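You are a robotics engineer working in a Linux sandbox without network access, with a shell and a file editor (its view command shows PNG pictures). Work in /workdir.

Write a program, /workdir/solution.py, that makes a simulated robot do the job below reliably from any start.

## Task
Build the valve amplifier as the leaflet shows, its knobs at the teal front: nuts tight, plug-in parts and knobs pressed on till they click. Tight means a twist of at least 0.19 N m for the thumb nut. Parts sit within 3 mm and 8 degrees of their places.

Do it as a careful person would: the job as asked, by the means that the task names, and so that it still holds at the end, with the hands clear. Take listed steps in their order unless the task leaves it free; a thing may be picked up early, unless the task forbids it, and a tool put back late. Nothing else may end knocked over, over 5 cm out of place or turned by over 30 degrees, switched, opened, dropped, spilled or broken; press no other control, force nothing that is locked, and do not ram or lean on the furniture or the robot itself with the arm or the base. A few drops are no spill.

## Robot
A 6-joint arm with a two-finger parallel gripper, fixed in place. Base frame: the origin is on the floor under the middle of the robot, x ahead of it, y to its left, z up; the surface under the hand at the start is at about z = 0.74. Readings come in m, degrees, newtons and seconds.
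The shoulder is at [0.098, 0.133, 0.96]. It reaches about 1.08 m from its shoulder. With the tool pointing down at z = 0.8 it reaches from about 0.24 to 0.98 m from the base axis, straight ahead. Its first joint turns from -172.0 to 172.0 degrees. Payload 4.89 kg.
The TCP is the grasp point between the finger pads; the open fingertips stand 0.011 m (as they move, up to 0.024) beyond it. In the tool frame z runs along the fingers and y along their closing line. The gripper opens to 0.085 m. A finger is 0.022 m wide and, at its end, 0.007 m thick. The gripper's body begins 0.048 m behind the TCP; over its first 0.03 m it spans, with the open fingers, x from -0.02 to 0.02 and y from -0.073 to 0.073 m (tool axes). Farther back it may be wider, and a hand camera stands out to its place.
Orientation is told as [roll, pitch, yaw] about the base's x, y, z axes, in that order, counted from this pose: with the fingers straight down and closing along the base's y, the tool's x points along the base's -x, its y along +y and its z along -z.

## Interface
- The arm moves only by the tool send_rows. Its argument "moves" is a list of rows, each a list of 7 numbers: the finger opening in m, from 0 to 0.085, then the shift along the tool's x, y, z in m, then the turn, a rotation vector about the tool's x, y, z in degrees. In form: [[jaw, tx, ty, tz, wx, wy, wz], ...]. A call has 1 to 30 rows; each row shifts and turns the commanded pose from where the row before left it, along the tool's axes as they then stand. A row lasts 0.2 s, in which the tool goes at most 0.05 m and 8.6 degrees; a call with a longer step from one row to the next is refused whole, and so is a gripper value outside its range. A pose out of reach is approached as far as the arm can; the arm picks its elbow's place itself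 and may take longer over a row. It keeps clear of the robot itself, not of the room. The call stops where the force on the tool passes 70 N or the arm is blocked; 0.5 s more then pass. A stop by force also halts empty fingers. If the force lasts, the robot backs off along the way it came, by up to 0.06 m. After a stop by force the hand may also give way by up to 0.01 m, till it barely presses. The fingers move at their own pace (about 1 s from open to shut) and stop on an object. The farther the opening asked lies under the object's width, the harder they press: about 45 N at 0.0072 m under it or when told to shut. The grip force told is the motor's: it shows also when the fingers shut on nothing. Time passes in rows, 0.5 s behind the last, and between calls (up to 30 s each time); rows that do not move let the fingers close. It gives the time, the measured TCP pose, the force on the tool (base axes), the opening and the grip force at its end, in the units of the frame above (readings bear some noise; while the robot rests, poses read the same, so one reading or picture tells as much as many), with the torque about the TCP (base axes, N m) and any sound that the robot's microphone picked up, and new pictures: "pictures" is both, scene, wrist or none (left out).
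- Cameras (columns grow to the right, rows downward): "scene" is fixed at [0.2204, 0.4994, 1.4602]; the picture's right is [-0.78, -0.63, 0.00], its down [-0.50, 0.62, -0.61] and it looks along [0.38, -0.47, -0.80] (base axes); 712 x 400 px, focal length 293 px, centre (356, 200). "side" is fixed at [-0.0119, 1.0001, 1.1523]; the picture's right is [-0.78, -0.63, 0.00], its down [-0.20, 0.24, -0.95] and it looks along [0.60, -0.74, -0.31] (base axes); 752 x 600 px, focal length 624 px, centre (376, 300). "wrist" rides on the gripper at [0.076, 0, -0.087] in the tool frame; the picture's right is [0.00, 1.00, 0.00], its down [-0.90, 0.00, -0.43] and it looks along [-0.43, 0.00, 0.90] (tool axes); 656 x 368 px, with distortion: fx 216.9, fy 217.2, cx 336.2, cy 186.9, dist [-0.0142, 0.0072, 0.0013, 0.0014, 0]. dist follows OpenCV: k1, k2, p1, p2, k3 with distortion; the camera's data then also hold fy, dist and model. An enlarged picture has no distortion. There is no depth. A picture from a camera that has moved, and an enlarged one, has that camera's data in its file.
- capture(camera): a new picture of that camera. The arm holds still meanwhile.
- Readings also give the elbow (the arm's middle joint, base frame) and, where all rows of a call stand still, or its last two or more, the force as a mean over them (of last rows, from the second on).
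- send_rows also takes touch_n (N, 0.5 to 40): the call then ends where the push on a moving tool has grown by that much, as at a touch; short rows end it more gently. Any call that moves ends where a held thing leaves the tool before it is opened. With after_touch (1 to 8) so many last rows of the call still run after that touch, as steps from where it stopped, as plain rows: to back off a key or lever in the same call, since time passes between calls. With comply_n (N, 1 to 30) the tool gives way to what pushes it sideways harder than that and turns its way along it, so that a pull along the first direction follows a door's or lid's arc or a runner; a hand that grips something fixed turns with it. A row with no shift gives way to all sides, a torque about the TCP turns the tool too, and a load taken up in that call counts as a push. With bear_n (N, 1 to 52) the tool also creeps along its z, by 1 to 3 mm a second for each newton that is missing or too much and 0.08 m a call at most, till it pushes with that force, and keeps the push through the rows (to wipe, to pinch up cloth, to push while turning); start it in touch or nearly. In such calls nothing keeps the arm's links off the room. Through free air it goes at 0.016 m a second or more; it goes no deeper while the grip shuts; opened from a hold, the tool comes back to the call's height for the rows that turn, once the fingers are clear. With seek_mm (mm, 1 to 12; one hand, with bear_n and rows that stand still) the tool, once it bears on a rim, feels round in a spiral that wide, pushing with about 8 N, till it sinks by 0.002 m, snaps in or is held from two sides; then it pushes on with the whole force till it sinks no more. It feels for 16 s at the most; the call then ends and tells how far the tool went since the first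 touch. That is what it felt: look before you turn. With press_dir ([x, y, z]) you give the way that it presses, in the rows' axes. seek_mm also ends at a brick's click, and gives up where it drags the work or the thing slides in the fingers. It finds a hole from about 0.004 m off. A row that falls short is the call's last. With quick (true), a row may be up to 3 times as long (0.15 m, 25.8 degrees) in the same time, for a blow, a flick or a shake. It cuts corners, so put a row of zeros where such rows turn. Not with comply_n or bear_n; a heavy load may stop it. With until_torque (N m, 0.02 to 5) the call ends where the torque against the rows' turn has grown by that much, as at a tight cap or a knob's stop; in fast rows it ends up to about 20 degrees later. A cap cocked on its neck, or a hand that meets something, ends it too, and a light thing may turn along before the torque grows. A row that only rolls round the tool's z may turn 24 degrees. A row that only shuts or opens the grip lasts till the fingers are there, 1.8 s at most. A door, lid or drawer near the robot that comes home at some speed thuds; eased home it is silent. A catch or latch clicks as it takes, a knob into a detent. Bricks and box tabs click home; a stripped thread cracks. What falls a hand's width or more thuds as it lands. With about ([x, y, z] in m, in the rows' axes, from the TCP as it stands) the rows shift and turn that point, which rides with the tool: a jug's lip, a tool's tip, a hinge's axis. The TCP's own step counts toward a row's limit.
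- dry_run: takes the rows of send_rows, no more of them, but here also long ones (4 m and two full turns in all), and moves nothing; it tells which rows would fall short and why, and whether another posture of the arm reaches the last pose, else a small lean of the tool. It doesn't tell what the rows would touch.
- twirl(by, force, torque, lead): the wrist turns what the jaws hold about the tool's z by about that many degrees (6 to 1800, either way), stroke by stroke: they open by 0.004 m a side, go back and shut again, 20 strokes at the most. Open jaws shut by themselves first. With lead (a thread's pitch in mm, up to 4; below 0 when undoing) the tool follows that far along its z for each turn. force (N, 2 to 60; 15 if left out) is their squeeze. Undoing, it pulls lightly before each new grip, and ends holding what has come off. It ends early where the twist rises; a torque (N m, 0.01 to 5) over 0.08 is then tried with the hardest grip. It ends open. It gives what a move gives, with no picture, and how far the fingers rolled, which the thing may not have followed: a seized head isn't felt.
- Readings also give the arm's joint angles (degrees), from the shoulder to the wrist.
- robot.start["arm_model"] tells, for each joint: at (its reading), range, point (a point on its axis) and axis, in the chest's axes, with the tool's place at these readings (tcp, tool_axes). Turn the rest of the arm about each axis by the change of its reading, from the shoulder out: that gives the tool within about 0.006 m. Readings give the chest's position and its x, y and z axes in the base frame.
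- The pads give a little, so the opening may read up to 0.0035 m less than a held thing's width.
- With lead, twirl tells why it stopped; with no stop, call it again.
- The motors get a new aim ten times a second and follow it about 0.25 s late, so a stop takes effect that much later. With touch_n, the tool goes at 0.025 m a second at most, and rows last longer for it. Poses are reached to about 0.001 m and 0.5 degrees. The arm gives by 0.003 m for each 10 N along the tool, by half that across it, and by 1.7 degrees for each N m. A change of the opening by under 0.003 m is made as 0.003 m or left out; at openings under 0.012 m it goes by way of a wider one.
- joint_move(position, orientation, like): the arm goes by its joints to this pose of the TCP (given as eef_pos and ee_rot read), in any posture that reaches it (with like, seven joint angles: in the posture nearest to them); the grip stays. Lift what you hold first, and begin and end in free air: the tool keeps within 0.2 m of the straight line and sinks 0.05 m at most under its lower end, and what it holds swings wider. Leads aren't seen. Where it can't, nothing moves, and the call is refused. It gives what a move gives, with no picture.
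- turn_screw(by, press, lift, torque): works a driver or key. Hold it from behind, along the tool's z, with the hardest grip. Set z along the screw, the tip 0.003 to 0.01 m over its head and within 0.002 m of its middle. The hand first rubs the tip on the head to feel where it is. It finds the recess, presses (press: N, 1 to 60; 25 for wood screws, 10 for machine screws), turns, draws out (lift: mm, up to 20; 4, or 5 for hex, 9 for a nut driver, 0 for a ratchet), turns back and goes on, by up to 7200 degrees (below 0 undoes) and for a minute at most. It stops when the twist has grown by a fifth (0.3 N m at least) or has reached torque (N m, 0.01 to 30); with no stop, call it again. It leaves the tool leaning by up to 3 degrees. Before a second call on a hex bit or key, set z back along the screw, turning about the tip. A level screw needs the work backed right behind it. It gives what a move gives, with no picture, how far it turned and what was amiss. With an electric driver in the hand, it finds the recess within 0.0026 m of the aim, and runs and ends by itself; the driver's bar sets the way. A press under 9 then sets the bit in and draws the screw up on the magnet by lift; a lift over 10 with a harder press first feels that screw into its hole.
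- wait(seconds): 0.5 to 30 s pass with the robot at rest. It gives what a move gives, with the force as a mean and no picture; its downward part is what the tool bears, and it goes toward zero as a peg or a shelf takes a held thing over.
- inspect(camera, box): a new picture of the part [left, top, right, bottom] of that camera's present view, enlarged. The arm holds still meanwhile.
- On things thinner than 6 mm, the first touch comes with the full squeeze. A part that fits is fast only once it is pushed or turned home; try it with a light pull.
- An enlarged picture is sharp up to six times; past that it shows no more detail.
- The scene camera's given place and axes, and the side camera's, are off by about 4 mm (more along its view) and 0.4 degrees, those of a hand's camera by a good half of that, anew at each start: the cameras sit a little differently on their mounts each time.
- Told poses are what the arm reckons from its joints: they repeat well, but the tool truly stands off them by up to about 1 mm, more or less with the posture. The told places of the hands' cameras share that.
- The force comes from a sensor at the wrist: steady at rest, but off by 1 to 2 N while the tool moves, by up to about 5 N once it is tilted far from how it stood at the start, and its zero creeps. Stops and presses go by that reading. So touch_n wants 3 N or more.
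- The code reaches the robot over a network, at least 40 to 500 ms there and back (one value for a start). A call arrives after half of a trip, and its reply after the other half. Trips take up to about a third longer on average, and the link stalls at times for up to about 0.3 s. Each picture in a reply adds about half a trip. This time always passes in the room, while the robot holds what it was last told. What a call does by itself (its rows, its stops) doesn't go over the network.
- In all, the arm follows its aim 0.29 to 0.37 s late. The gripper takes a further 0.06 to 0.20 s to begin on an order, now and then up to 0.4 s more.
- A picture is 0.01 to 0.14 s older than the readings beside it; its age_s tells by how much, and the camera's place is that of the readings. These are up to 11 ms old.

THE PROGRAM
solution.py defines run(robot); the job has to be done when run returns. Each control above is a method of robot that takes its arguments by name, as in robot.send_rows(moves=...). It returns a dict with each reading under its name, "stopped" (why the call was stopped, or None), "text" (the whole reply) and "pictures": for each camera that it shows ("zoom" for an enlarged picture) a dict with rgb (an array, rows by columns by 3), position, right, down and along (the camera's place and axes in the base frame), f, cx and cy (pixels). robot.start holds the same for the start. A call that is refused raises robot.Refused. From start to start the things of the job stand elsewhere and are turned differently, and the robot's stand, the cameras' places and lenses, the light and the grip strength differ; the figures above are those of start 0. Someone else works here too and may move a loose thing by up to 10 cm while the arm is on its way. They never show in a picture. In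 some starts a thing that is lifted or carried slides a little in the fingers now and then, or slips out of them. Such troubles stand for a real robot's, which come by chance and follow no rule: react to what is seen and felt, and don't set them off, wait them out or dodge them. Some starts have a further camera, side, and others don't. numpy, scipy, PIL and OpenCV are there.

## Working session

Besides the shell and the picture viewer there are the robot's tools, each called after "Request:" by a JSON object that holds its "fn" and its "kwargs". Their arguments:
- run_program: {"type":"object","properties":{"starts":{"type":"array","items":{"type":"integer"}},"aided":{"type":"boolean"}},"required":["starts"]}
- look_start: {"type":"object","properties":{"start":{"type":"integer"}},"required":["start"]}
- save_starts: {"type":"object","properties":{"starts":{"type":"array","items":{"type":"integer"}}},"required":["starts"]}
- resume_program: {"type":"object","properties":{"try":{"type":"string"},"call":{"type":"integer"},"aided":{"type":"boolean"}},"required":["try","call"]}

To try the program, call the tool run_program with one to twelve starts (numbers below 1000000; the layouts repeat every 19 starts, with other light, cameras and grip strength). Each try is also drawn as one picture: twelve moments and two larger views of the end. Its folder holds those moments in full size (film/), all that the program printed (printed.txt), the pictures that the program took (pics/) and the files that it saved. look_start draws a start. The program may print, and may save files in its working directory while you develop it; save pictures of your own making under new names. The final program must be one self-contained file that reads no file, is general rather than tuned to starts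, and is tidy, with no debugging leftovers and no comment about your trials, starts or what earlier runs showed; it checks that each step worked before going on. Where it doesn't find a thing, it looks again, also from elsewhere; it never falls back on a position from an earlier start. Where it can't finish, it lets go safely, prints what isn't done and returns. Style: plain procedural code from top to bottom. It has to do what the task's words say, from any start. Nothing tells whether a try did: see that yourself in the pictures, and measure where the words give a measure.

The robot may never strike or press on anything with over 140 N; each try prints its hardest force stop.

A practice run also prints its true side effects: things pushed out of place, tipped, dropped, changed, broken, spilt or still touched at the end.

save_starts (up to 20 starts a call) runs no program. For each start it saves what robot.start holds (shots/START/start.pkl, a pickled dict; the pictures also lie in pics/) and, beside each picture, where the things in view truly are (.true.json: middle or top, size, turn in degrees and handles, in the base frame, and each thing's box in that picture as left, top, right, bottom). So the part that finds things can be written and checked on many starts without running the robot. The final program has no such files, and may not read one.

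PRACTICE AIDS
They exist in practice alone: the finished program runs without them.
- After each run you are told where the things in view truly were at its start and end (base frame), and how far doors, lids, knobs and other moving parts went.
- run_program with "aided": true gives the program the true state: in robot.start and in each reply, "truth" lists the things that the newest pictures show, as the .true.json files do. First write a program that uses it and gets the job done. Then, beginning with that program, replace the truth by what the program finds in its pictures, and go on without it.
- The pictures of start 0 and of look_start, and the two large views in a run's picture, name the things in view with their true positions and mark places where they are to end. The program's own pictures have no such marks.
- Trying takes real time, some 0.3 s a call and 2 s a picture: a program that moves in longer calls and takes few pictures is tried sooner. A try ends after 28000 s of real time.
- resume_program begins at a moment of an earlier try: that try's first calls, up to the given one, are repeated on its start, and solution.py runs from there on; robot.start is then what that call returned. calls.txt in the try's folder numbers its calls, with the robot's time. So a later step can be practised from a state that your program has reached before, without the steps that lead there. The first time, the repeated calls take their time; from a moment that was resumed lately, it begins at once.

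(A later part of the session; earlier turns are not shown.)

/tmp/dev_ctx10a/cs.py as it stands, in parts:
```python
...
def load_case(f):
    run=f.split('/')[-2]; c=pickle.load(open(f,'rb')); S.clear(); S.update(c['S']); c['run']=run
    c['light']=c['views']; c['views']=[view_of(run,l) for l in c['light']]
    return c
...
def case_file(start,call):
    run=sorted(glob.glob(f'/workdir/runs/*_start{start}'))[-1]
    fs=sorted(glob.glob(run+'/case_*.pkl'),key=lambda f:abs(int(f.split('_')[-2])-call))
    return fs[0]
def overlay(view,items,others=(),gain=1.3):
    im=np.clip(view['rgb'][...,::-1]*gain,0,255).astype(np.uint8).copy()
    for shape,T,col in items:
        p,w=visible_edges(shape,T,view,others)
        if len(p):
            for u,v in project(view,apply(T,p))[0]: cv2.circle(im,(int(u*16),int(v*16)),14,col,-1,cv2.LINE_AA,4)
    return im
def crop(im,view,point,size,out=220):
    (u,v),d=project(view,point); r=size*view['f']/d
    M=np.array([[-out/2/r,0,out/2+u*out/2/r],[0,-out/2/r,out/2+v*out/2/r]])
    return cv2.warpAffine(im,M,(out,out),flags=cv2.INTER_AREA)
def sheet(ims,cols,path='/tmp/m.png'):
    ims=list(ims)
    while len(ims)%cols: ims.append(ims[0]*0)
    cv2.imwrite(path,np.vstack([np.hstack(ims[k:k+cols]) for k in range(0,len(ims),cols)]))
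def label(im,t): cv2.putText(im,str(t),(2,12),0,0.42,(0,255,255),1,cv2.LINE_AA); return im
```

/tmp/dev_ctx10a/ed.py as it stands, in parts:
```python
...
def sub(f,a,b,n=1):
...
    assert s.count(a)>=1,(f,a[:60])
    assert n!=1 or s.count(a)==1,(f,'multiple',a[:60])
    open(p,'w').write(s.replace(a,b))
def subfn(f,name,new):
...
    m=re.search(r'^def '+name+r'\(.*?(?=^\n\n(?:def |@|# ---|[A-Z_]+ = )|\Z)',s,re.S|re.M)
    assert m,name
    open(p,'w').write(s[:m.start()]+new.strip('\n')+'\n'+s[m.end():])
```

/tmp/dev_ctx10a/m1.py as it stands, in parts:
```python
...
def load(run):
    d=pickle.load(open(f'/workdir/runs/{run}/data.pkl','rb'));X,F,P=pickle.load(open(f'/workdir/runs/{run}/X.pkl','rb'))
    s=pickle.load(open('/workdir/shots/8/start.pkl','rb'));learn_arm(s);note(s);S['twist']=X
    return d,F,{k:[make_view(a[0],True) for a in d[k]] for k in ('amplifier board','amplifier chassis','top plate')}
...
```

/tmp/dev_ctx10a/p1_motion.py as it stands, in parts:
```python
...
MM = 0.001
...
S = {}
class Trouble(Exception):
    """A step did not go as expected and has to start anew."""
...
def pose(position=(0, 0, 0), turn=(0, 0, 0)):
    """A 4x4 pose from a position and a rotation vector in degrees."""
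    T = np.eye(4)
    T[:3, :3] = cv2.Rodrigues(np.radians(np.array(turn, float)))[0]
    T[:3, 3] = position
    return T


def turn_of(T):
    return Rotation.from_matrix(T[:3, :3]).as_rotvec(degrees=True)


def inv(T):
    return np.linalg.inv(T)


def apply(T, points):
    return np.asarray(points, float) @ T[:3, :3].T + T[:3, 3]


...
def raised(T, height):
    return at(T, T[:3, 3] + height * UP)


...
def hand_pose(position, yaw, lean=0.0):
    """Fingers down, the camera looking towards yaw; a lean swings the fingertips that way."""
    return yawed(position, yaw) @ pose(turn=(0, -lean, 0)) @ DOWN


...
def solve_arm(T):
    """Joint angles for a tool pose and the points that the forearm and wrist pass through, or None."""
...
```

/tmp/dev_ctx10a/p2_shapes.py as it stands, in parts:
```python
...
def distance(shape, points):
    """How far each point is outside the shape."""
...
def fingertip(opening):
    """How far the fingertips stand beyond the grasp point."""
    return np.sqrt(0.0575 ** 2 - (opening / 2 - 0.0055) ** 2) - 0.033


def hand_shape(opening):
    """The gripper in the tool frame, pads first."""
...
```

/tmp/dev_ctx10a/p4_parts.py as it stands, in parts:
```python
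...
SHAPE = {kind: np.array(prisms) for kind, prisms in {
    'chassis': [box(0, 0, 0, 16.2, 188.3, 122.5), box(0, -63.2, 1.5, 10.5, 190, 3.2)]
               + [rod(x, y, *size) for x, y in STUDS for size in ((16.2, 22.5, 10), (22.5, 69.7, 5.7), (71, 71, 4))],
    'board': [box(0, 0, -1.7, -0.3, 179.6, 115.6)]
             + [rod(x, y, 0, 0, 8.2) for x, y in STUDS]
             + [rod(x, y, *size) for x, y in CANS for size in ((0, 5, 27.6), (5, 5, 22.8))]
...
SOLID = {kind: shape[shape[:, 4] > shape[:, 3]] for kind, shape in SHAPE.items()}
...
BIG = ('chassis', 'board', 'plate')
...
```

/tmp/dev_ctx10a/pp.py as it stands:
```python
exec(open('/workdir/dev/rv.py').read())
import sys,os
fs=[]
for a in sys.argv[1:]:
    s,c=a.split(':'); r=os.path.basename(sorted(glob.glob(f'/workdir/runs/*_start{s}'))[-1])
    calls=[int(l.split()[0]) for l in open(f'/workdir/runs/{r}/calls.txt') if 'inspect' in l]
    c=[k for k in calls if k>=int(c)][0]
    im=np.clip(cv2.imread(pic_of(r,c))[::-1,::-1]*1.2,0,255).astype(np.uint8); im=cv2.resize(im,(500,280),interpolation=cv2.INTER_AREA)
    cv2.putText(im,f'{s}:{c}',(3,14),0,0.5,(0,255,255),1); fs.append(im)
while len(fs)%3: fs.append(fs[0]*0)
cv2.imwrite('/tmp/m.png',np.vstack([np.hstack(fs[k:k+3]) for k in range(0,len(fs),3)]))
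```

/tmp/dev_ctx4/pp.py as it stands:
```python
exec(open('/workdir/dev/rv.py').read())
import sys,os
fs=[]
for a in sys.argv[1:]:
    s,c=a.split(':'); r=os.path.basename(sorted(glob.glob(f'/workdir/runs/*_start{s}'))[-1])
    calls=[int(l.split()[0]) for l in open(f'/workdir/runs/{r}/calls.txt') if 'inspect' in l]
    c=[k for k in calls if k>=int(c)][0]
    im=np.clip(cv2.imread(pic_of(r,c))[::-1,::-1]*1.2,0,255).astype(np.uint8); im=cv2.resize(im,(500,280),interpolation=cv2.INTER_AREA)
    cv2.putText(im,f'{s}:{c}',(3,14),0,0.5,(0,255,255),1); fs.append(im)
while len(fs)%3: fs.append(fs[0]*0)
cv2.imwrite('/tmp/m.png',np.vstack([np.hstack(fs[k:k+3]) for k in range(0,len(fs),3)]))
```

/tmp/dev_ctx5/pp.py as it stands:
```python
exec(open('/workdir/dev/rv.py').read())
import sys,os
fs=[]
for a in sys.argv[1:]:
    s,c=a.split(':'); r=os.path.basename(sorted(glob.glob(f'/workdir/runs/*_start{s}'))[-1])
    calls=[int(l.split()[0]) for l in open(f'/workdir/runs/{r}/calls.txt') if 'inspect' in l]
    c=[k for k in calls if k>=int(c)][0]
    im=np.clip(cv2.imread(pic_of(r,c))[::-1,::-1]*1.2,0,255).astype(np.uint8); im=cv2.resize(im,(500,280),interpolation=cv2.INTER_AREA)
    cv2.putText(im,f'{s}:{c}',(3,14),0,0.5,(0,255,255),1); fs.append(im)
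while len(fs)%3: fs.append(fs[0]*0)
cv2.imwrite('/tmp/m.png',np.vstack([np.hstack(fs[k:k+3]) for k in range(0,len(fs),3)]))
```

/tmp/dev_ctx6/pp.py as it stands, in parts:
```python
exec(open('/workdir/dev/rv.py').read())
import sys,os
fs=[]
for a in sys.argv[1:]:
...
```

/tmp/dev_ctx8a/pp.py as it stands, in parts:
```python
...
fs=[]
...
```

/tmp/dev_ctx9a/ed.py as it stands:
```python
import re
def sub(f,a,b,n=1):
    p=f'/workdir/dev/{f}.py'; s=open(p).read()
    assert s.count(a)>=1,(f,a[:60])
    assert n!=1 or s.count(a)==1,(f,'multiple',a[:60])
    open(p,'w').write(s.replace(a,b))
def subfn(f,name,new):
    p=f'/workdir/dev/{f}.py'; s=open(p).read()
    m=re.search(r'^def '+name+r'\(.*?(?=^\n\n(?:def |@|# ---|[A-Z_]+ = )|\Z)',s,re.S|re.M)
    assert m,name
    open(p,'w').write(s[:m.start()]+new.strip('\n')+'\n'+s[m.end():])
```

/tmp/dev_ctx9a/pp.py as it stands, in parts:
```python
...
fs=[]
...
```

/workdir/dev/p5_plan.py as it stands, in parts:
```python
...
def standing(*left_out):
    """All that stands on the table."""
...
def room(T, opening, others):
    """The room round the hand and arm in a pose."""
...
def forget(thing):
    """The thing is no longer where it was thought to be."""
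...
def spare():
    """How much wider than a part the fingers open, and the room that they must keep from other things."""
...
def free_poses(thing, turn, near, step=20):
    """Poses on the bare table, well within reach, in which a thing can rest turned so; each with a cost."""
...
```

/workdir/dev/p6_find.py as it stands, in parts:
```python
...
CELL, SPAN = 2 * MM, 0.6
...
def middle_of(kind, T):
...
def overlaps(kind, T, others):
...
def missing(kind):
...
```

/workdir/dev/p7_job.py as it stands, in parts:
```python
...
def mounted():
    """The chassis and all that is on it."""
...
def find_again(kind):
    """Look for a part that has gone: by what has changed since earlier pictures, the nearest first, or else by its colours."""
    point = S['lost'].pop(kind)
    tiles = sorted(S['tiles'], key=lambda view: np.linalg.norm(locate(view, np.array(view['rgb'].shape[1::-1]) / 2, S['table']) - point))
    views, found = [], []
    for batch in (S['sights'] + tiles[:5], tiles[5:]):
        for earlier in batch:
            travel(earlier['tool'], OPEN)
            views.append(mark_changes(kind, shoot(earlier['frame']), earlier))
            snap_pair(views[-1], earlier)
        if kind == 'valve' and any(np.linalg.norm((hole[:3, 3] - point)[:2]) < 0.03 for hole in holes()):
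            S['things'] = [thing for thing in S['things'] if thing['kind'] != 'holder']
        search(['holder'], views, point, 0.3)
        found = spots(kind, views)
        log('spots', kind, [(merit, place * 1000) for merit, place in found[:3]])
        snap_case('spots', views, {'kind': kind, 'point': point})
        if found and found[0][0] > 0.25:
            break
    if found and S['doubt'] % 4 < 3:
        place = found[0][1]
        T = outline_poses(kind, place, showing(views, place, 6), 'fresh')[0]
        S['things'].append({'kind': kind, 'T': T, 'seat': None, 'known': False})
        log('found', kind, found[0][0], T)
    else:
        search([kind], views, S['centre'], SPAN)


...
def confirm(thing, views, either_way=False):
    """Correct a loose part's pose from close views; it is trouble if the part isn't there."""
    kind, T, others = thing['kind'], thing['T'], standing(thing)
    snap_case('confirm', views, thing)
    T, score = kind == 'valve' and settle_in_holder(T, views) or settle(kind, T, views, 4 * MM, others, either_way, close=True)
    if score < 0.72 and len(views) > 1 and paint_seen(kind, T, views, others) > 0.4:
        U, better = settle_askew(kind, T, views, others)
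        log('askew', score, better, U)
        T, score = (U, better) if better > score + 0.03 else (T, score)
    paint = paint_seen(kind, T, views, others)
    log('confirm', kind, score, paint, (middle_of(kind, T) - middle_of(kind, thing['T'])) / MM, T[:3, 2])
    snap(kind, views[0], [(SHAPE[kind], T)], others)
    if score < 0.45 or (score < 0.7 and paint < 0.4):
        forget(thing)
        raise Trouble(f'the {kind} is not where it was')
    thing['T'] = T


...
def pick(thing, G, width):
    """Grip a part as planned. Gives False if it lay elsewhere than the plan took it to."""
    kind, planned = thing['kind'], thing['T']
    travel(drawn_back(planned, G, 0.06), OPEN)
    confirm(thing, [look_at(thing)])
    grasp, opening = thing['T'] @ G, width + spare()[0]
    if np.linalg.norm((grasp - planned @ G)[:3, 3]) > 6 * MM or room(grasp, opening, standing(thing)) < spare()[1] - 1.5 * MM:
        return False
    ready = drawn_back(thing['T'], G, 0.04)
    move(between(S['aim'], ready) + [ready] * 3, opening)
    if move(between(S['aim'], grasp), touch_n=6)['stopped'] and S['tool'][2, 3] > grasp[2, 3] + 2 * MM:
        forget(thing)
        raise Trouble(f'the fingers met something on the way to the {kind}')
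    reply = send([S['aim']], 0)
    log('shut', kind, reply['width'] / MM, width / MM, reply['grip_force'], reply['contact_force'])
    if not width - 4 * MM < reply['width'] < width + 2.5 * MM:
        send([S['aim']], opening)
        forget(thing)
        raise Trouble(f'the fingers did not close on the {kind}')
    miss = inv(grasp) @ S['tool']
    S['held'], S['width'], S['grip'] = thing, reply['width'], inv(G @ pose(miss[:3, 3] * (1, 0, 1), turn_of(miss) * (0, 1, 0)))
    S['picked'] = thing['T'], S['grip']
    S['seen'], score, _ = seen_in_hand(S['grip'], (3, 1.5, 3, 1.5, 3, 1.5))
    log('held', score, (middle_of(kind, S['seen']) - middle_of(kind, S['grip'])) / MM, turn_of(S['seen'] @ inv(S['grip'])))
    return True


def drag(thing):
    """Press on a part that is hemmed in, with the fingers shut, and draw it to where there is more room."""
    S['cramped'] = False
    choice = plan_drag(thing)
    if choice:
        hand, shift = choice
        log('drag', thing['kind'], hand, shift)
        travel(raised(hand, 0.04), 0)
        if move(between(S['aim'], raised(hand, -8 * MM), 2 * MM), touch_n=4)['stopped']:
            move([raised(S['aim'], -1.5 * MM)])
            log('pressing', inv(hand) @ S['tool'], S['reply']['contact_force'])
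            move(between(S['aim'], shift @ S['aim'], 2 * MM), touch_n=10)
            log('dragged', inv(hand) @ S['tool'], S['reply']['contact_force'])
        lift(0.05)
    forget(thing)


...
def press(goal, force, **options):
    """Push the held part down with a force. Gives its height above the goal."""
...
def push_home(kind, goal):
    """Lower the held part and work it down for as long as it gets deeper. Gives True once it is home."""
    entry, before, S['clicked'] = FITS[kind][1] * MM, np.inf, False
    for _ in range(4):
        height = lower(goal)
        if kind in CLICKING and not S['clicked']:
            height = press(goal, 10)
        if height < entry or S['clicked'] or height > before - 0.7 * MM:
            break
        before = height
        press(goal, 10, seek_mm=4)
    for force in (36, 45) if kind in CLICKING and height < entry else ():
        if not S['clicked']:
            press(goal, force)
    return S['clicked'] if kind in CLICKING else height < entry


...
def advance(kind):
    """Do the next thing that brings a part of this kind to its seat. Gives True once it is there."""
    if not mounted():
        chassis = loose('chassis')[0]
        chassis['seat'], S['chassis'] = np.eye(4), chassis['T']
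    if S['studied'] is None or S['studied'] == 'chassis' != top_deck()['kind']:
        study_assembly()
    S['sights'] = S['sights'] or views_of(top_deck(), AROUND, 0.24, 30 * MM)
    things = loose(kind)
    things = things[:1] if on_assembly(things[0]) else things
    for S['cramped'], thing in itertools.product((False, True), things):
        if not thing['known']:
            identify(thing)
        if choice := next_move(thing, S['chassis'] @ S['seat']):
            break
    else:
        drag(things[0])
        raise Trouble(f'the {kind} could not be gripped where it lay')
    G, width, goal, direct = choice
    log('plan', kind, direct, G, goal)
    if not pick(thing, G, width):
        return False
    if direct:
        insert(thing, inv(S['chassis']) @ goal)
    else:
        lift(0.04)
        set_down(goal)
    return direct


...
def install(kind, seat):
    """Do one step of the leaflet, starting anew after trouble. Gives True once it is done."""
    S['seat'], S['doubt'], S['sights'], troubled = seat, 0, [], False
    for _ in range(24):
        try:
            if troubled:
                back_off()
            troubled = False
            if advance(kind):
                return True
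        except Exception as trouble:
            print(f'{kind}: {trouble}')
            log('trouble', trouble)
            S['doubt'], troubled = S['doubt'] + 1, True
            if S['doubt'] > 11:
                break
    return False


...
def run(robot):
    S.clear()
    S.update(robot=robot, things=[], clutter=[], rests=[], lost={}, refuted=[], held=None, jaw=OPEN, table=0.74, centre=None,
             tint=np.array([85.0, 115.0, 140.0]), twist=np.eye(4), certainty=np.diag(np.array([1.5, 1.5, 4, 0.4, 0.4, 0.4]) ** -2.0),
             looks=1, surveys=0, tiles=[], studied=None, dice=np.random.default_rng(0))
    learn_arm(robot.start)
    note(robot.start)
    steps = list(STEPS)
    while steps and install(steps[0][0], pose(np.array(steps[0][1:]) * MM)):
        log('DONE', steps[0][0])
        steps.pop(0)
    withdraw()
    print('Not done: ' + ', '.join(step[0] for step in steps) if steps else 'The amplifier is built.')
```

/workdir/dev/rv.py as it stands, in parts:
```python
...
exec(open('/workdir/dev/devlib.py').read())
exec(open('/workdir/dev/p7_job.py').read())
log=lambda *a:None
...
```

```bash
cd /workdir; diff -rq dev /tmp/dev_ctx10a; grep -n "def settle_askew" -A16 dev/p6_find.py; cat dev/ed.py; grep -n "COMPASS\|cramped" dev/p[1-7]*.py | cut -c1-140
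```

```text
Files dev/p5_plan.py and /tmp/dev_ctx10a/p5_plan.py differ
Files dev/p6_find.py and /tmp/dev_ctx10a/p6_find.py differ
Files dev/p7_job.py and /tmp/dev_ctx10a/p7_job.py differ
261:def settle_askew(kind, T, views, others=()):
262-    """Fit a part that may lie at any slant near this pose: first to its colours, then to the edges."""
263-    point, middle = middle_of(kind, T), outline(SOLID[kind].tobytes())[1]
264-    poses = outline_poses(kind, point, views, colours_of(kind, PAINT[top_deck()['kind']][0]))[:24:3]
265-    poses += [laid(kind, U) for U in [T] + poses[:4]]
266-    fits = [settle(kind, start, views, 6 * MM if kind in BIG else 3 * MM, others) for start in poses]
267-    fits += [settle(kind, start, views, 1.5 * MM, others, False) for start in in_sockets(point) if kind == 'valve']
268-    if kind not in BIG and max(score for _, score in fits) < 0.55:
269-        poses = [yawed(S['dice'].normal(point, 5 * MM), yaw) @ pose(turn=turn) @ pose(-middle)
270-                 for turn in ATTITUDES[kind][:2] + [ON_SIDE] for yaw in range(0, 180, 2)]
271-        fits += [result for start in poses if (result := settle(kind, start, views, 5 * MM, others))[1] > 0.55]
272-    T, score = max(fits, key=lambda result: result[1] + 0.05 * (np.abs(result[0][2, :3]).max() > 0.999))
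273-    return unrolled(kind, T), score
274-
275-
276-def showing(views, point, most=3):
277-    """The views that show a point best."""
import re
def sub(f,a,b,n=1):
    p=f'/workdir/dev/{f.replace(".py","")}.py'; s=open(p).read()
    assert s.count(a)>=1,(f,a[:60])
    assert n!=1 or s.count(a)==1,(f,'multiple',a[:60])
    open(p,'w').write(s.replace(a,b))
def subfn(f,name,new):
    p=f'/workdir/dev/{f.replace(".py","")}.py'; s=open(p).read()
    m=re.search(r'^def '+name+r'\(.*?(?=^\n\n(?:def |@|# ---|[A-Z_]+ = )|\Z)',s,re.S|re.M)
    assert m,name
    open(p,'w').write(s[:m.start()]+new.strip('\n')+'\n'+s[m.end():])
dev/p5_plan.py:191:    return (4 * MM, 0.3 * MM) if S['cramped'] else (10 * MM, 1.5 * MM)
dev/p5_plan.py:216:        shifts = [(x * MM, 0, -z * MM) for x in (0, -5, 5, -10, 10) for z in (0, 4)] if S['cramped'] else [(0, 0, 0)]
dev/p5_plan.py:339:    places = middle_of(kind, T)[:2] + np.vstack([(0, 0), 4 * MM * COMPASS[::2]])
dev/p5_plan.py:340:    for way in COMPASS if kind not in BIG else ():
dev/p6_find.py:95:COMPASS = np.array([(np.cos(angle), np.sin(angle)) for angle in np.arange(12) * np.pi / 6])
dev/p6_find.py:216:    corners = np.take_along_axis(pixels, (pixels @ COMPASS.T).argmax(1)[..., None], 1) - hub
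dev/p7_job.py:302:    S['cramped'] = False
dev/p7_job.py:488:    for S['cramped'], thing in itertools.product((False, True), things):
```

```bash
cd /workdir; f(){ grep -v "found \(plate\|holder\|relay\|valve\|capac\|sleeve\|regul\|nut\|knob\)" | grep -v "^ *[0-9]* c[0-9]* *truth.*'tilt': 0," | cut -c1-175; }; grep -A42 "INJECTED transformer" runs/035_start143/log.txt | f | head -40; echo; grep -A22 "INJECTED transformer" runs/035_start146/log.txt | f | head -24
```

```text
   520 c264 INJECTED transformer <0.3 36.3 75.8|0.0 0.0 -175.9>
   520 c265    ! send_rows {'stopped': 'the held thing left the tool'}
   526 c266 trouble the transformer slipped out of the fingers
   553 c283 spots transformer [[0.77 [494.54 -753.93 748.23]] [0.60 [310.54 -1133.93 778.23]] [0.58 [322.54 -917.93 838.23]]]
   553 c283 found transformer 0.77 <486.0 -747.5 767.8|171.2 35.1 4.1>
   553 c283   truth [0.85 -0.57 -0.16] {'centre': [0.486, -0.748, 0.754], 'size': [0.042, 0.03, 0.028], 'yaw': -157.0, 'tilt': 180, 'foot_top_z': [0.74, 0.768]}
   568 c289 askew 0.66 0.67 <485.8 -747.3 769.0|176.0 36.7 0.1>
   568 c289 confirm transformer 0.66 1 [-1.04 1.23 1.13] [0.0033 -0.0006 -1.00]
   568 c289 plan transformer False <0.0 0.0 -1.4|-0.0 -0.0 -90.0> <396.5 -483.9 768.2|169.1 61.6 0.0>
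   579 c291 confirm transformer 0.67 1 [0.33 -0.0020 -0.0000] [0.0033 -0.0006 -1.00]
   585 c294 shut transformer 42.00 42.00 41.70 [0.00 -0.70 -0.20]
   585 c295 held 0.88 [-0.73 0.30 0.57] [0.03 1.22 -0.23]
   593 c298 lower 1.13 [0.00 -0.60 -0.50] True
   607 c306 askew 0.50 0.55 <397.6 -484.0 769.0|-169.1 -61.4 1.2>
   607 c306 confirm transformer 0.55 1 [0.36 0.29 0.82] [-0.0136 -0.0029 -1.00]
   607 c306 plan transformer False <-11.8 0.0 1.3|68.9 0.0 166.3> <409.7 -488.7 761.2|-116.4 20.5 116.4>
   617 c308 confirm transformer 0.09 0.00 [0.18 0.04 0.0000] [-0.0136 -0.0030 -1.00]
   617 c308 trouble the transformer is not where it was
   649 c325 spots transformer [[0.51 [314.54 -477.93 748.23]] [0.32 [306.54 -1123.93 748.23]] [0.24 [284.54 -433.93 844.23]]]
   649 c325 found transformer 0.51 <304.7 -483.4 740.8|0.9 1.6 -141.7>
   649 c325   truth [0.63 1.31 0.79] {'centre': [0.304, -0.485, 0.754], 'size': [0.042, 0.03, 0.028], 'yaw': -143.0, 'tilt': 180, 'foot_top_z': [0.74, 0.768]}
   662 c331 askew 0.61 0.65 <304.1 -484.2 768.2|57.3 -170.6 -0.0>
   662 c331 confirm transformer 0.65 1 [-0.51 -0.55 -0.56] [-0.0000 0.0000 -1.00]
   662 c331 plan transformer False <-13.7 0.0 3.2|0.0 55.0 0.0> <465.8 -378.9 761.2|31.3 86.0 -31.3>
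   674 c333 confirm transformer 0.66 0.27 [-0.27 0.03 0.0000] [-0.0000 0.0000 -1.00]
   674 c333 trouble the transformer is not where it was
   705 c350 spots transformer [[0.64 [310.54 -1133.93 754.23]] [0.58 [322.54 -917.93 838.23]] [0.36 [314.54 -477.93 748.23]]]
   742 c374 assembly [1.12 0.56 0.55]
   742 c374   truth [-0.09 0.30 0.23] {'centre': [0.626, -0.485, 0.75], 'size': [0.02, 0.027, 0.026], 'yaw': 108.0, 'tilt': 90, 'foot_top_z': [0.74, 0.76]}

   568 c247 INJECTED transformer <-273.0 -69.3 111.2|0.0 0.0 176.6>
   568 c248    ! send_rows {'stopped': 'the held thing left the tool'}
   571 c249 trouble the transformer slipped out of the fingers
   602 c266 spots transformer [[0.73 [738.84 -487.61 760.54]] [0.09 [702.84 -821.61 754.54]]]
   602 c266 found transformer 0.73 <737.1 -486.3 742.8|-5.6 -0.6 -51.8>
   617 c272 askew 0.71 0.72 <737.0 -485.7 740.5|-0.5 -0.1 -50.6>
   617 c272 confirm transformer 0.71 1 [-0.60 -0.53 -2.29] [0.0032 0.0095 1.00]
   617 c272 ink 0.20 49.61 -1.94
   617 c272 plan transformer True <0.0 0.0 34.7|180.0 -0.0 0.0> <435.3 -635.9 765.5|-0.0 -0.0 -176.6>
   627 c274 confirm transformer 0.77 1 [0.02 -0.15 0.0000] [0.0032 0.0095 1.00]
   634 c277 shut transformer 30.00 30.00 34.90 [0.20 0.30 1.10]
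   634 c278 held 0.71 [-0.56 -0.14 0.56] [-0.58 1.27 -0.05]
   640 c281 deck 0.81 <-0.6 0.1 0.0|-0.0 -0.0 -0.1>
   642 c283 grip transformer 0.70 0.66 [0.31 -0.14 -0.36] [-0.05 0.25 0.0041]
   648 c285 lower 1.14 [0.00 0.00 0.90] True
   650 c286 press 10 {} <-0.1 -0.1 0.9|0.3 0.1 -0.0> [-0.70 1.50 8.50] False None
   650 c287    ! send_rows {'heard': 'snap'}
   652 c287 press 36 {} <-0.4 0.0 -0.1|0.3 0.2 0.1> [-0.90 8.80 35.10] True None
   658 c290 DONE transformer
   676 c298 confirm regulator 0.65 1 [-6.80 5.08 0.0000] [0.74 -0.67 -0.0000]
   676 c298 plan regulator False <-18.0 0.0 14.5|-69.3 69.3 -69.3> <586.1 -301.1 748.5|90.7 52.4 -90.7>
   683 c300 confirm regulator 0.85 1 [-0.05 0.0168 0.0000] [0.73 -0.68 -0.0000]
```

```bash
cd /workdir; grep -B12 -A14 "no free way" runs/035_start146/log.txt | grep -v truth | cut -c1-170; python3 dev/pp.py 143:333 143:331 146:213
```

```text
   420 c183 shut transformer 30.00 30.00 34.40 [-0.70 0.00 0.00]
   420 c184 held 0.77 [0.25 -0.22 -0.77] [-0.36 0.25 0.05]
   422 c186    ! send_rows {'stopped': 'stopped in row 5: the held thing left the tool; the commanded pose is now the measured one'}
   426 c187 trouble the transformer slipped out of the fingers
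   459 c204 spots transformer [[0.79 [790.84 -563.61 748.54]] [0.27 [610.84 -491.61 844.54]] [0.24 [684.84 -517.61 802.54]]]
   459 c204 found transformer 0.79 <798.0 -551.6 755.9|83.6 -41.0 -42.1>
   471 c210 askew 0.64 0.71 <786.4 -559.6 740.7|-0.9 -0.8 126.1>
   471 c210 confirm transformer 0.71 1 [-0.54 0.38 -1.14] [-0.0172 -0.0043 1.00]
   471 c210 ink 0.20 -64.05 1.96
   471 c210 FORCED DRAG transformer <-354.8 -18.2 14.1|0.0 0.0 176.6> [-0.0172 -0.0043 1.00]
   471 c210 drag transformer <786.2 -559.7 793.3|173.9 46.6 0.0> <-20.8 -12.0 0.0|0.0 0.0 0.0>
   471 c210 trouble there is no free way
   486 c211 plan transformer False <4.3 -0.0 34.1|-178.5 0.0 23.5> <322.8 -457.6 740.5|0.0 0.0 120.0>
   489 c213 confirm transformer 0.83 1 [0.11 0.0095 0.0000] [-0.0172 -0.0042 1.00]
   496 c216 shut transformer 0.00 30.00 27.60 [-1.00 0.10 -0.30]
   498 c217 trouble the fingers did not close on the transformer
   531 c234 spots transformer [[0.73 [738.84 -487.61 760.54]] [0.09 [704.84 -819.61 754.54]]]
   531 c234 found transformer 0.81 <735.1 -486.3 740.5|0.0 -0.0 134.6>
   546 c240 askew 0.69 0.72 <736.9 -486.0 740.8|-0.2 0.3 -54.1>
   546 c240 confirm transformer 0.69 1 [1.83 0.24 0.0000] [-0.0000 -0.0000 1.00]
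   546 c240 ink 0.20 -51.19 1.96
   546 c240 plan transformer True <0.0 0.0 34.7|180.0 -0.0 0.0> <435.3 -635.9 765.5|-0.0 -0.0 -176.6>
   558 c242 confirm transformer 0.73 1 [0.02 -0.16 0.0000] [-0.0000 -0.0000 1.00]
   565 c245 shut transformer 30.00 30.00 35.00 [-0.10 0.00 1.10]
   565 c246 held 0.79 [-0.13 -0.23 0.08] [-0.32 1.15 -0.10]
```

View /tmp/m.png

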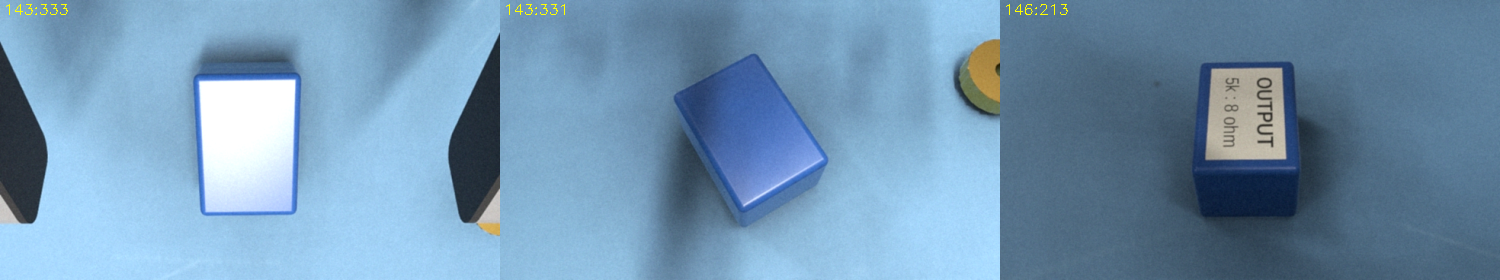

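```bash
cd /workdir; grep -H " confirm " runs/03[345]_*/log.txt | awk '$6>0.5 && $7<0.4' | cut -c1-120; python3 - <<'E'
exec(open('/workdir/dev/ed.py').read())
subfn('p5_plan','plan_drag','''def odd_grasps(kind, T):
    """Grasps of a small part at any angle and off its middle: cost, the hand's pose and the width."""
    grid = np.mgrid[-25:26, -25:26, -1:70].reshape(3, -1).T * MM
    skin = apply(T, grid[np.abs(distance(SOLID[kind], grid) + 0.25 * MM) < 0.55 * MM])
    for yaw, lean, x, z in itertools.product(range(0, 360, 10), (0, -20, 20, -35, 35), range(-15, 16, 5), (-5, -1, 2, 5)):
        tips = hand_pose(middle_of(kind, T), yaw, lean) @ pose((x * MM, 0, -z * MM))
        points = apply(inv(tips), skin)
        depth = np.minimum(11 * MM - np.abs(points[:, 0]), -points[:, 2])
        if depth.max() > 2 * MM and tips[2, 3] - 11 * MM * abs(tips[2, 0]) > skin[:, 2].min() + MM:
            held = points[depth > 0]
            low, high = held[:, 1].min(), held[:, 1].max()
            taper = (np.ptp(points[depth > -2 * MM, 1]) - np.ptp(points[depth > 2 * MM, 1])) / (4 * MM)
            skew = held[held[:, 1] < low + MM].mean(0) - held[held[:, 1] > high - MM].mean(0)
            cost = taper + 3 * np.hypot(skew[0], skew[2]) / (high - low + MM) + 40 * (high - low) + abs(lean) / 200
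            yield cost, tips @ pose((0, (low + high) / 2, -fingertip(high - low))), high - low


def rescue(thing):
    """For a small part that is hemmed in: an odd grasp, its width and a goal on the table, or None."""
    kind, T, others, options = thing['kind'], thing['T'], standing(thing), []
    for cost, hand, width in odd_grasps(kind, T) if kind not in BIG else ():
        if cost < 2.8 and solve_arm(raised(hand, 0.1)) and (free := room(hand, width + spare()[0], others)) > -MM:
            options.append((cost + 2 * MM / (free + 2 * MM) + 0.1 * S['doubt'] * S['dice'].random(), inv(T) @ hand, width))
    goals = sorted(free_poses(thing, turn_of(T), T[:3, 3], 30), key=lambda item: item[1] + np.linalg.norm((item[0] - T)[:3, :3]))
    for (_, G, width), (goal, _) in itertools.product(sorted(options, key=lambda option: option[0])[:10], goals):
        if solve_arm(raised(goal @ G, 0.09)) and room(goal @ G, width + 16 * MM, others) > MM:
            return G, width, goal, False
    return None
''')
s=open('/workdir/dev/p7_job.py').read()
import re
s=re.sub(r'def drag\(thing\):.*?\n\n\n(?=def lift)','',s,flags=re.S)
open('/workdir/dev/p7_job.py','w').write(s)
sub('p7_job','''    else:
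        drag(things[0])
        raise Trouble(f'the {kind} could not be gripped where it lay')
    G, width''','''    else:
        thing, choice = things[0], rescue(things[0])
    if choice is None:
        forget(thing)
        raise Trouble(f'the {kind} cannot be gripped where it lies')
    G, width''')
sub('p7_job',"if not width - 4 * MM < reply['width'] < width + 2.5 * MM:","if not (0.7 * width if S['cramped'] else width - 4 * MM) < reply['width'] < width + 2.5 * MM:")
sub('p7_job',"if found and S['doubt'] % 4 < 3:","if found and (found[0][0] > 0.3 or S['doubt'] % 4 < 3):")
sub('p7_job',"""    S['seat'], S['doubt'], S['sights'], troubled = seat, 0, [], False
""","""    S['sights'] = S['sights'] if kind == S['step'] and missing(kind) else []
    S['step'], S['seat'], S['doubt'], troubled = kind, seat, 0, False
""")
sub('p7_job',"looks=1, surveys=0, tiles=[], studied=None,","looks=1, surveys=0, tiles=[], studied=None, step=None,")
sub('p7_job',"""        press(goal, 10, seek_mm=4)
""","""        press(goal, 10, seek_mm=4)
        if np.linalg.norm((S['tool'] @ S['grip'] - goal)[:2, 3]) > 7 * MM:
            return False
""")
sub('p7_job',"""    if score < 0.45 or (score < 0.7 and paint < 0.4):
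""","""    seated = [(SOLID[other['kind']], other['T']) for other in mounted() if other['kind'] == kind]
    if score < 0.45 or (score < 0.62 and paint < 0.4) or overlaps(kind, T, seated):
""")
E
cat > /tmp/hem4.py <<'E'
exec(open('/workdir/dev/cs.py').read())
import sys,time
snap_case=lambda *a:None
want=[(114,356),(146,631),(141,831),(147,910),(146,374),(129,1572),(135,367),(135,1236),(145,477),(149,176),(148,811),(143,822)]
ims=[]
for s,call in want[int(sys.argv[1])::2]:
    c=load_case(case_file(s,call)); th=c['thing']
    th=next(t for t in S['things'] if t is th or (t['kind']==th['kind'] and np.allclose(t['T'],th['T'])))
    if 'corner' not in S:
        S['corner']=S['centre'][:2]-SPAN; S['bare']=np.ones((600,600))
    confirm(th,c['views'],True); S['cramped']=True; t=time.time()
    r=rescue(th)
    if r:
        G,w,goal,_=r; H=th['T']@G
        cs=[k for k,h,ww in odd_grasps(th['kind'],th['T']) if np.allclose(h,H)]
        print(s,call,th['kind'],'w',round(w*1000,1),'room',round(room(H,w+4*MM,standing(th))*1000,1),'cost',np.round(cs,2),'lean',round(np.degrees(np.arccos(-H[2,2]))),np.round(apply(inv(H@pose((0,0,fingertip(w)))),middle_of(th['kind'],th['T']))*1000),round(time.time()-t),flush=True)
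        for v in c['views'][::2]:
            ims.append(label(crop(overlay(v,[(SHAPE[th['kind']],th['T'],(0,255,255)),(hand_shape(w+4*MM)[:2],H,(255,0,255))],gain=1.3),v,middle_of(th['kind'],th['T']),0.045,280),f'{s}:{call}'))
    else: print(s,call,'none',flush=True)
pickle.dump(ims,open(f'/tmp/ims{sys.argv[1]}.pkl','wb'))
E
export OMP_NUM_THREADS=1; (python3 /tmp/hem4.py 0 > /tmp/h0.txt 2>&1 &  python3 /tmp/hem4.py 1 > /tmp/h1.txt 2>&1; wait); cat /tmp/h0.txt /tmp/h1.txt; python3 -c "
exec(open('/workdir/dev/cs.py').read())
sheet(pickle.load(open('/tmp/ims0.pkl','rb'))+pickle.load(open('/tmp/ims1.pkl','rb')),6)"
```

```text
runs/033_start108/log.txt:   634 c335 confirm relay 0.88 0.09 [1.72 1.15 -0.0000] [0.90 0.44 -0.0000]
runs/034_start115/log.txt:  1322 c614 confirm relay 0.80 0.16 [-0.54 0.96 -0.0000] [0.0039 -0.0072 -1.00]
runs/034_start117/log.txt:   939 c477 confirm relay 0.80 0.11 [-0.14 0.79 0.0000] [0.41 0.91 -0.0032]
runs/034_start118/log.txt:   593 c264 confirm transformer 0.66 0.26 [0.21 -0.19 0.0000] [-0.0010 0.0095 -1.00]
runs/034_start125/log.txt:   504 c244 confirm transformer 0.79 0.30 [0.07 -0.37 -0.0000] [-0.0061 -0.0185 -1.00]
runs/034_start127/log.txt:   782 c355 confirm relay 0.94 0.08 [-0.50 0.31 -0.0000] [0.90 0.44 -0.0000]
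runs/034_start129/log.txt:   648 c273 confirm transformer 0.84 0.11 [0.05 0.10 -0.0000] [-0.87 0.50 0.0000]
runs/034_start132/log.txt:   648 c306 confirm transformer 0.81 0.00 [-0.38 0.03 0.0000] [-0.02 0.0040 -1.00]
runs/034_start132/log.txt:   692 c323 confirm transformer 0.87 0.18 [0.22 0.17 0.0000] [0.0024 0.0037 -1.00]
runs/034_start132/log.txt:  1112 c520 confirm relay 0.79 0.09 [-0.11 0.23 0.0000] [0.59 0.81 -0.0031]
runs/035_start138/log.txt:   709 c349 confirm regulator 0.77 0.00 [0.0103 0.23 -0.0000] [-0.0102 0.02 -1.00]
runs/035_start138/log.txt:  1990 c1002 confirm nut 0.89 0.33 [0.33 0.16 0.0000] [0.0071 -0.0009 -1.00]
runs/035_start141/log.txt:  2623 c1293 confirm nut 0.52 0.03 [5.64 -5.14 -0.21] [0.82 -0.26 0.50]
runs/035_start143/log.txt:   674 c333 confirm transformer 0.66 0.27 [-0.27 0.03 0.0000] [-0.0000 0.0000 -1.00]
runs/035_start143/log.txt:   812 c401 confirm transformer 0.71 0.00 [0.28 -0.26 0.75] [0.10 -0.14 -0.98]
runs/035_start143/log.txt:   903 c447 confirm transformer 0.72 0.00 [-0.82 0.33 -0.67] [0.0009 0.0057 1.00]
runs/035_start143/log.txt:  1011 c494 confirm transformer 0.94 0.00 [-0.34 0.33 0.0000] [-0.0180 0.0087 -1.00]
runs/035_start147/log.txt:   925 c411 confirm relay 0.96 0.18 [-0.42 0.21 0.0000] [0.50 0.86 -0.0000]
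114 356 relay w 21.9 room 4.3 cost [1.46] lean 20 [-15.   3.   5.] 18
141 831 nut w 24.4 room -0.2 cost [1.01] lean 0 [-5. -0.  2.] 19
146 374 regulator w 33.2 room 4.7 cost [1.52] lean 0 [0. 0. 5.] 12
/tmp/hem4.py:16: RuntimeWarning: invalid value encountered in arccos
  print(s,call,th['kind'],'w',round(w*1000,1),'room',round(room(H,w+4*MM,standing(th))*1000,1),'cost',np.round(cs,2),'lean',round(np.degrees(np.arccos(-H[2,2]))),np.round(apply(inv(H@pose((0,0,fingertip(w)))),middle_of(th['kind'],th['T']))*1000),round(time.time()-t),flush=True)
Traceback (most recent call last):
  File "/tmp/hem4.py", line 16, in <module>
    print(s,call,th['kind'],'w',round(w*1000,1),'room',round(room(H,w+4*MM,standing(th))*1000,1),'cost',np.round(cs,2),'lean',round(np.degrees(np.arccos(-H[2,2]))),np.round(apply(inv(H@pose((0,0,fingertip(w)))),middle_of(th['kind'],th['T']))*1000),round(time.time()-t),flush=True)
                                                                                                                              ~~~~~^^^^^^^^^^^^^^^^^^^^^^^^^^^^^^^^
ValueError: cannot convert float NaN to integer
146 631 regulator w 33.5 room 5.2 cost [1.54] lean 0 [-5.  1.  5.] 12
147 910 nut w 24.2 room -0.0 cost [1.01] lean 0 [-10.  -0.   2.] 19
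129 1572 knob w 20.5 room -0.7 cost [1.23] lean 35 [-15.  -0.  -1.] 24
135 1236 knob w 17.1 room 2.4 cost [0.97] lean 0 [15. -1.  2.] 25
149 176 capacitor w 22.1 room 1.7 cost [0.96] lean 0 [-15.   0.  -5.] 18
143 822 sleeve w 34.2 room 6.8 cost [1.56] lean 0 [15.  0. -1.] 8Traceback (most recent call last):
  File "<string>", line 3, in <module>
    sheet(pickle.load(open('/tmp/ims0.pkl','rb'))+pickle.load(open('/tmp/ims1.pkl','rb')),6)
                      ~~~~^^^^^^^^^^^^^^^^^^^^^^
FileNotFoundError: [Errno 2] No such file or directory: '/tmp/ims0.pkl'
```

View /tmp/m.png

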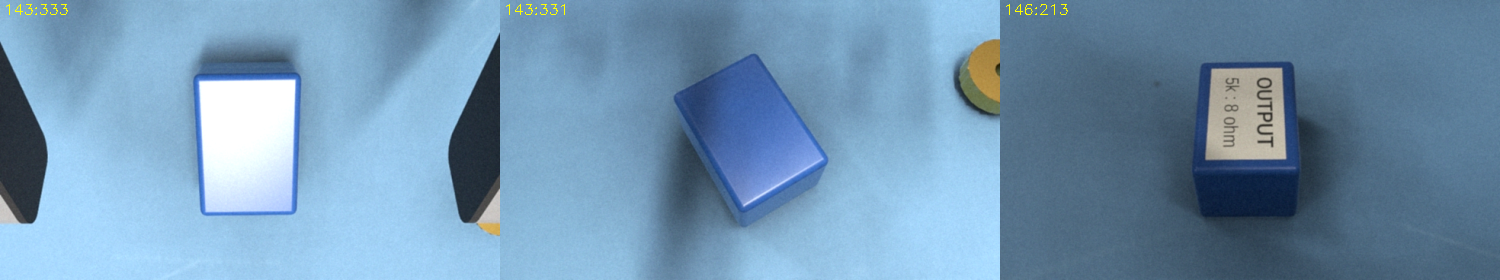

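```bash
cd /workdir; ls dev; wc -l dev/p*.py; cat dev/inject.py; cat dev/build.py
```

```text
__pycache__
b.sh
ba.py
bench.py
build.py
chk.py
cs.py
devlib.py
drops.py
ed.py
inject.py
lib0.py
m1.py
m2.py
m3.py
mock.py
mont.py
mont2.py
offline.py
orth.py
p0_debug.py
p1_motion.py
p2_shapes.py
p3_fit.py
p4_parts.py
p5_plan.py
p6_find.py
p7_job.py
pp.py
resurvey.py
rv.py
shp.py
survey_collect.py
sv.py
   74 dev/p0_debug.py
  192 dev/p1_motion.py
   91 dev/p2_shapes.py
  139 dev/p3_fit.py
   75 dev/p4_parts.py
  362 dev/p5_plan.py
  418 dev/p6_find.py
  544 dev/p7_job.py
   11 dev/pp.py
 1906 total

# dev: drop things on purpose
_st = {'lift': None, 'left': None, 'rng': None, 'step': None}
RATE = {'board': 0.5, 'plate': 0.5, 'capacitor': 0.5, 'sleeve': 0.6, 'nut': 0.5}
def INJECT(robot, kw):
    if _st['rng'] is None:
        _st['rng'] = np.random.default_rng(int(abs(robot.start['pictures']['scene']['position'][0]) * 1e6) + int(robot.start['pictures']['scene']['rgb'][::9, ::9].sum()))
    rng = _st['rng']
    if S['held'] is not None and _st['lift'] is not S['picked']:
        _st['lift'], kind = S['picked'], S['held']['kind']
        fresh = _st['step'] != (kind, S['seat'].tobytes()) and upright(S['picked'][0])
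        way = np.linalg.norm((S['chassis'] @ S['seat'] - S['picked'][0])[:2, 3])
        _st['left'] = rng.uniform(0.04, way + 0.15) if fresh and rng.random() < RATE.get(kind, 0.8) else None
    if S['held'] is None or _st['left'] is None or 'bear_n' in kw:
        return robot.send_rows(**kw)
    rows, kind = kw['moves'], S['held']['kind']
    for i, row in enumerate(rows):
        _st['left'] -= np.linalg.norm(row[1:4])
        if _st['left'] < 0:
            _st['left'], _st['step'] = None, (kind, S['seat'].tobytes())
            more = (rows[i:i + 3] + [[0] * 7] * 3)[:3]
            if i > 26:
                robot.send_rows(moves=rows[:i]); S['calls'] += 1; rows, i = rows[i:], 0
            r = robot.send_rows(**dict(kw, moves=rows[:i] + [[S['width'] + 0.008, *m[1:]] for m in more]))
            log('INJECTED', kind, inv(S['chassis']) @ pose(np.array(r['eef_pos']) - (0, 0, 0.024)))
            return dict(r, stopped='the held thing left the tool')
    return robot.send_rows(**kw)
def tighten(nut, goal):
    wrist = S['reply']['joint angles'][-1]
    turned = lambda angle: S['aim'] @ S['grip'] @ yawed((0, 0, 0), -angle) @ inv(S['grip'])
    move([turned(angle) for angle in np.arange(0, max(1, 165 - wrist), 8)], bear_n=4)
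    release(9 * MM)
_find_again, _identify = find_again, identify
def find_again(kind):
    n = len(S['things']); _find_again(kind)
    for t in S['things'][n:]: t['stray'] = True
def identify(thing):
    _identify(thing)
    key = thing['kind'], S['seat'].tobytes()
    if thing.pop('stray', 0) and thing['kind'] not in BIG and _st.get('dragged') != key and S['dice'].random() < (0.5 if on_assembly(thing) else 0.15):
        _st['dragged'] = key
        log('FORCED DRAG', thing['kind'], inv(S['chassis']) @ pose(middle_of(thing['kind'], thing['T'])), thing['T'][:3, 2])
        drag(thing)
        raise Trouble('drag')
import sys,re
parts=['p1_motion','p2_shapes','p3_fit','p4_parts','p5_plan','p6_find','p7_job']
src=''.join(open(f'/workdir/dev/{p}.py').read() for p in parts)
if 'final' in sys.argv:
    src=''.join(l for l in src.splitlines(True) if not re.match(r'\s*(log|snap\w*)\(',l))
else:
    src+=open('/workdir/dev/p0_debug.py').read()
    if len(sys.argv)>1: src+=open(sys.argv[1]).read()
open('/workdir/solution.py','w').write(src)
compile(src,'solution','exec')
print(len(src.splitlines()),'lines')
```

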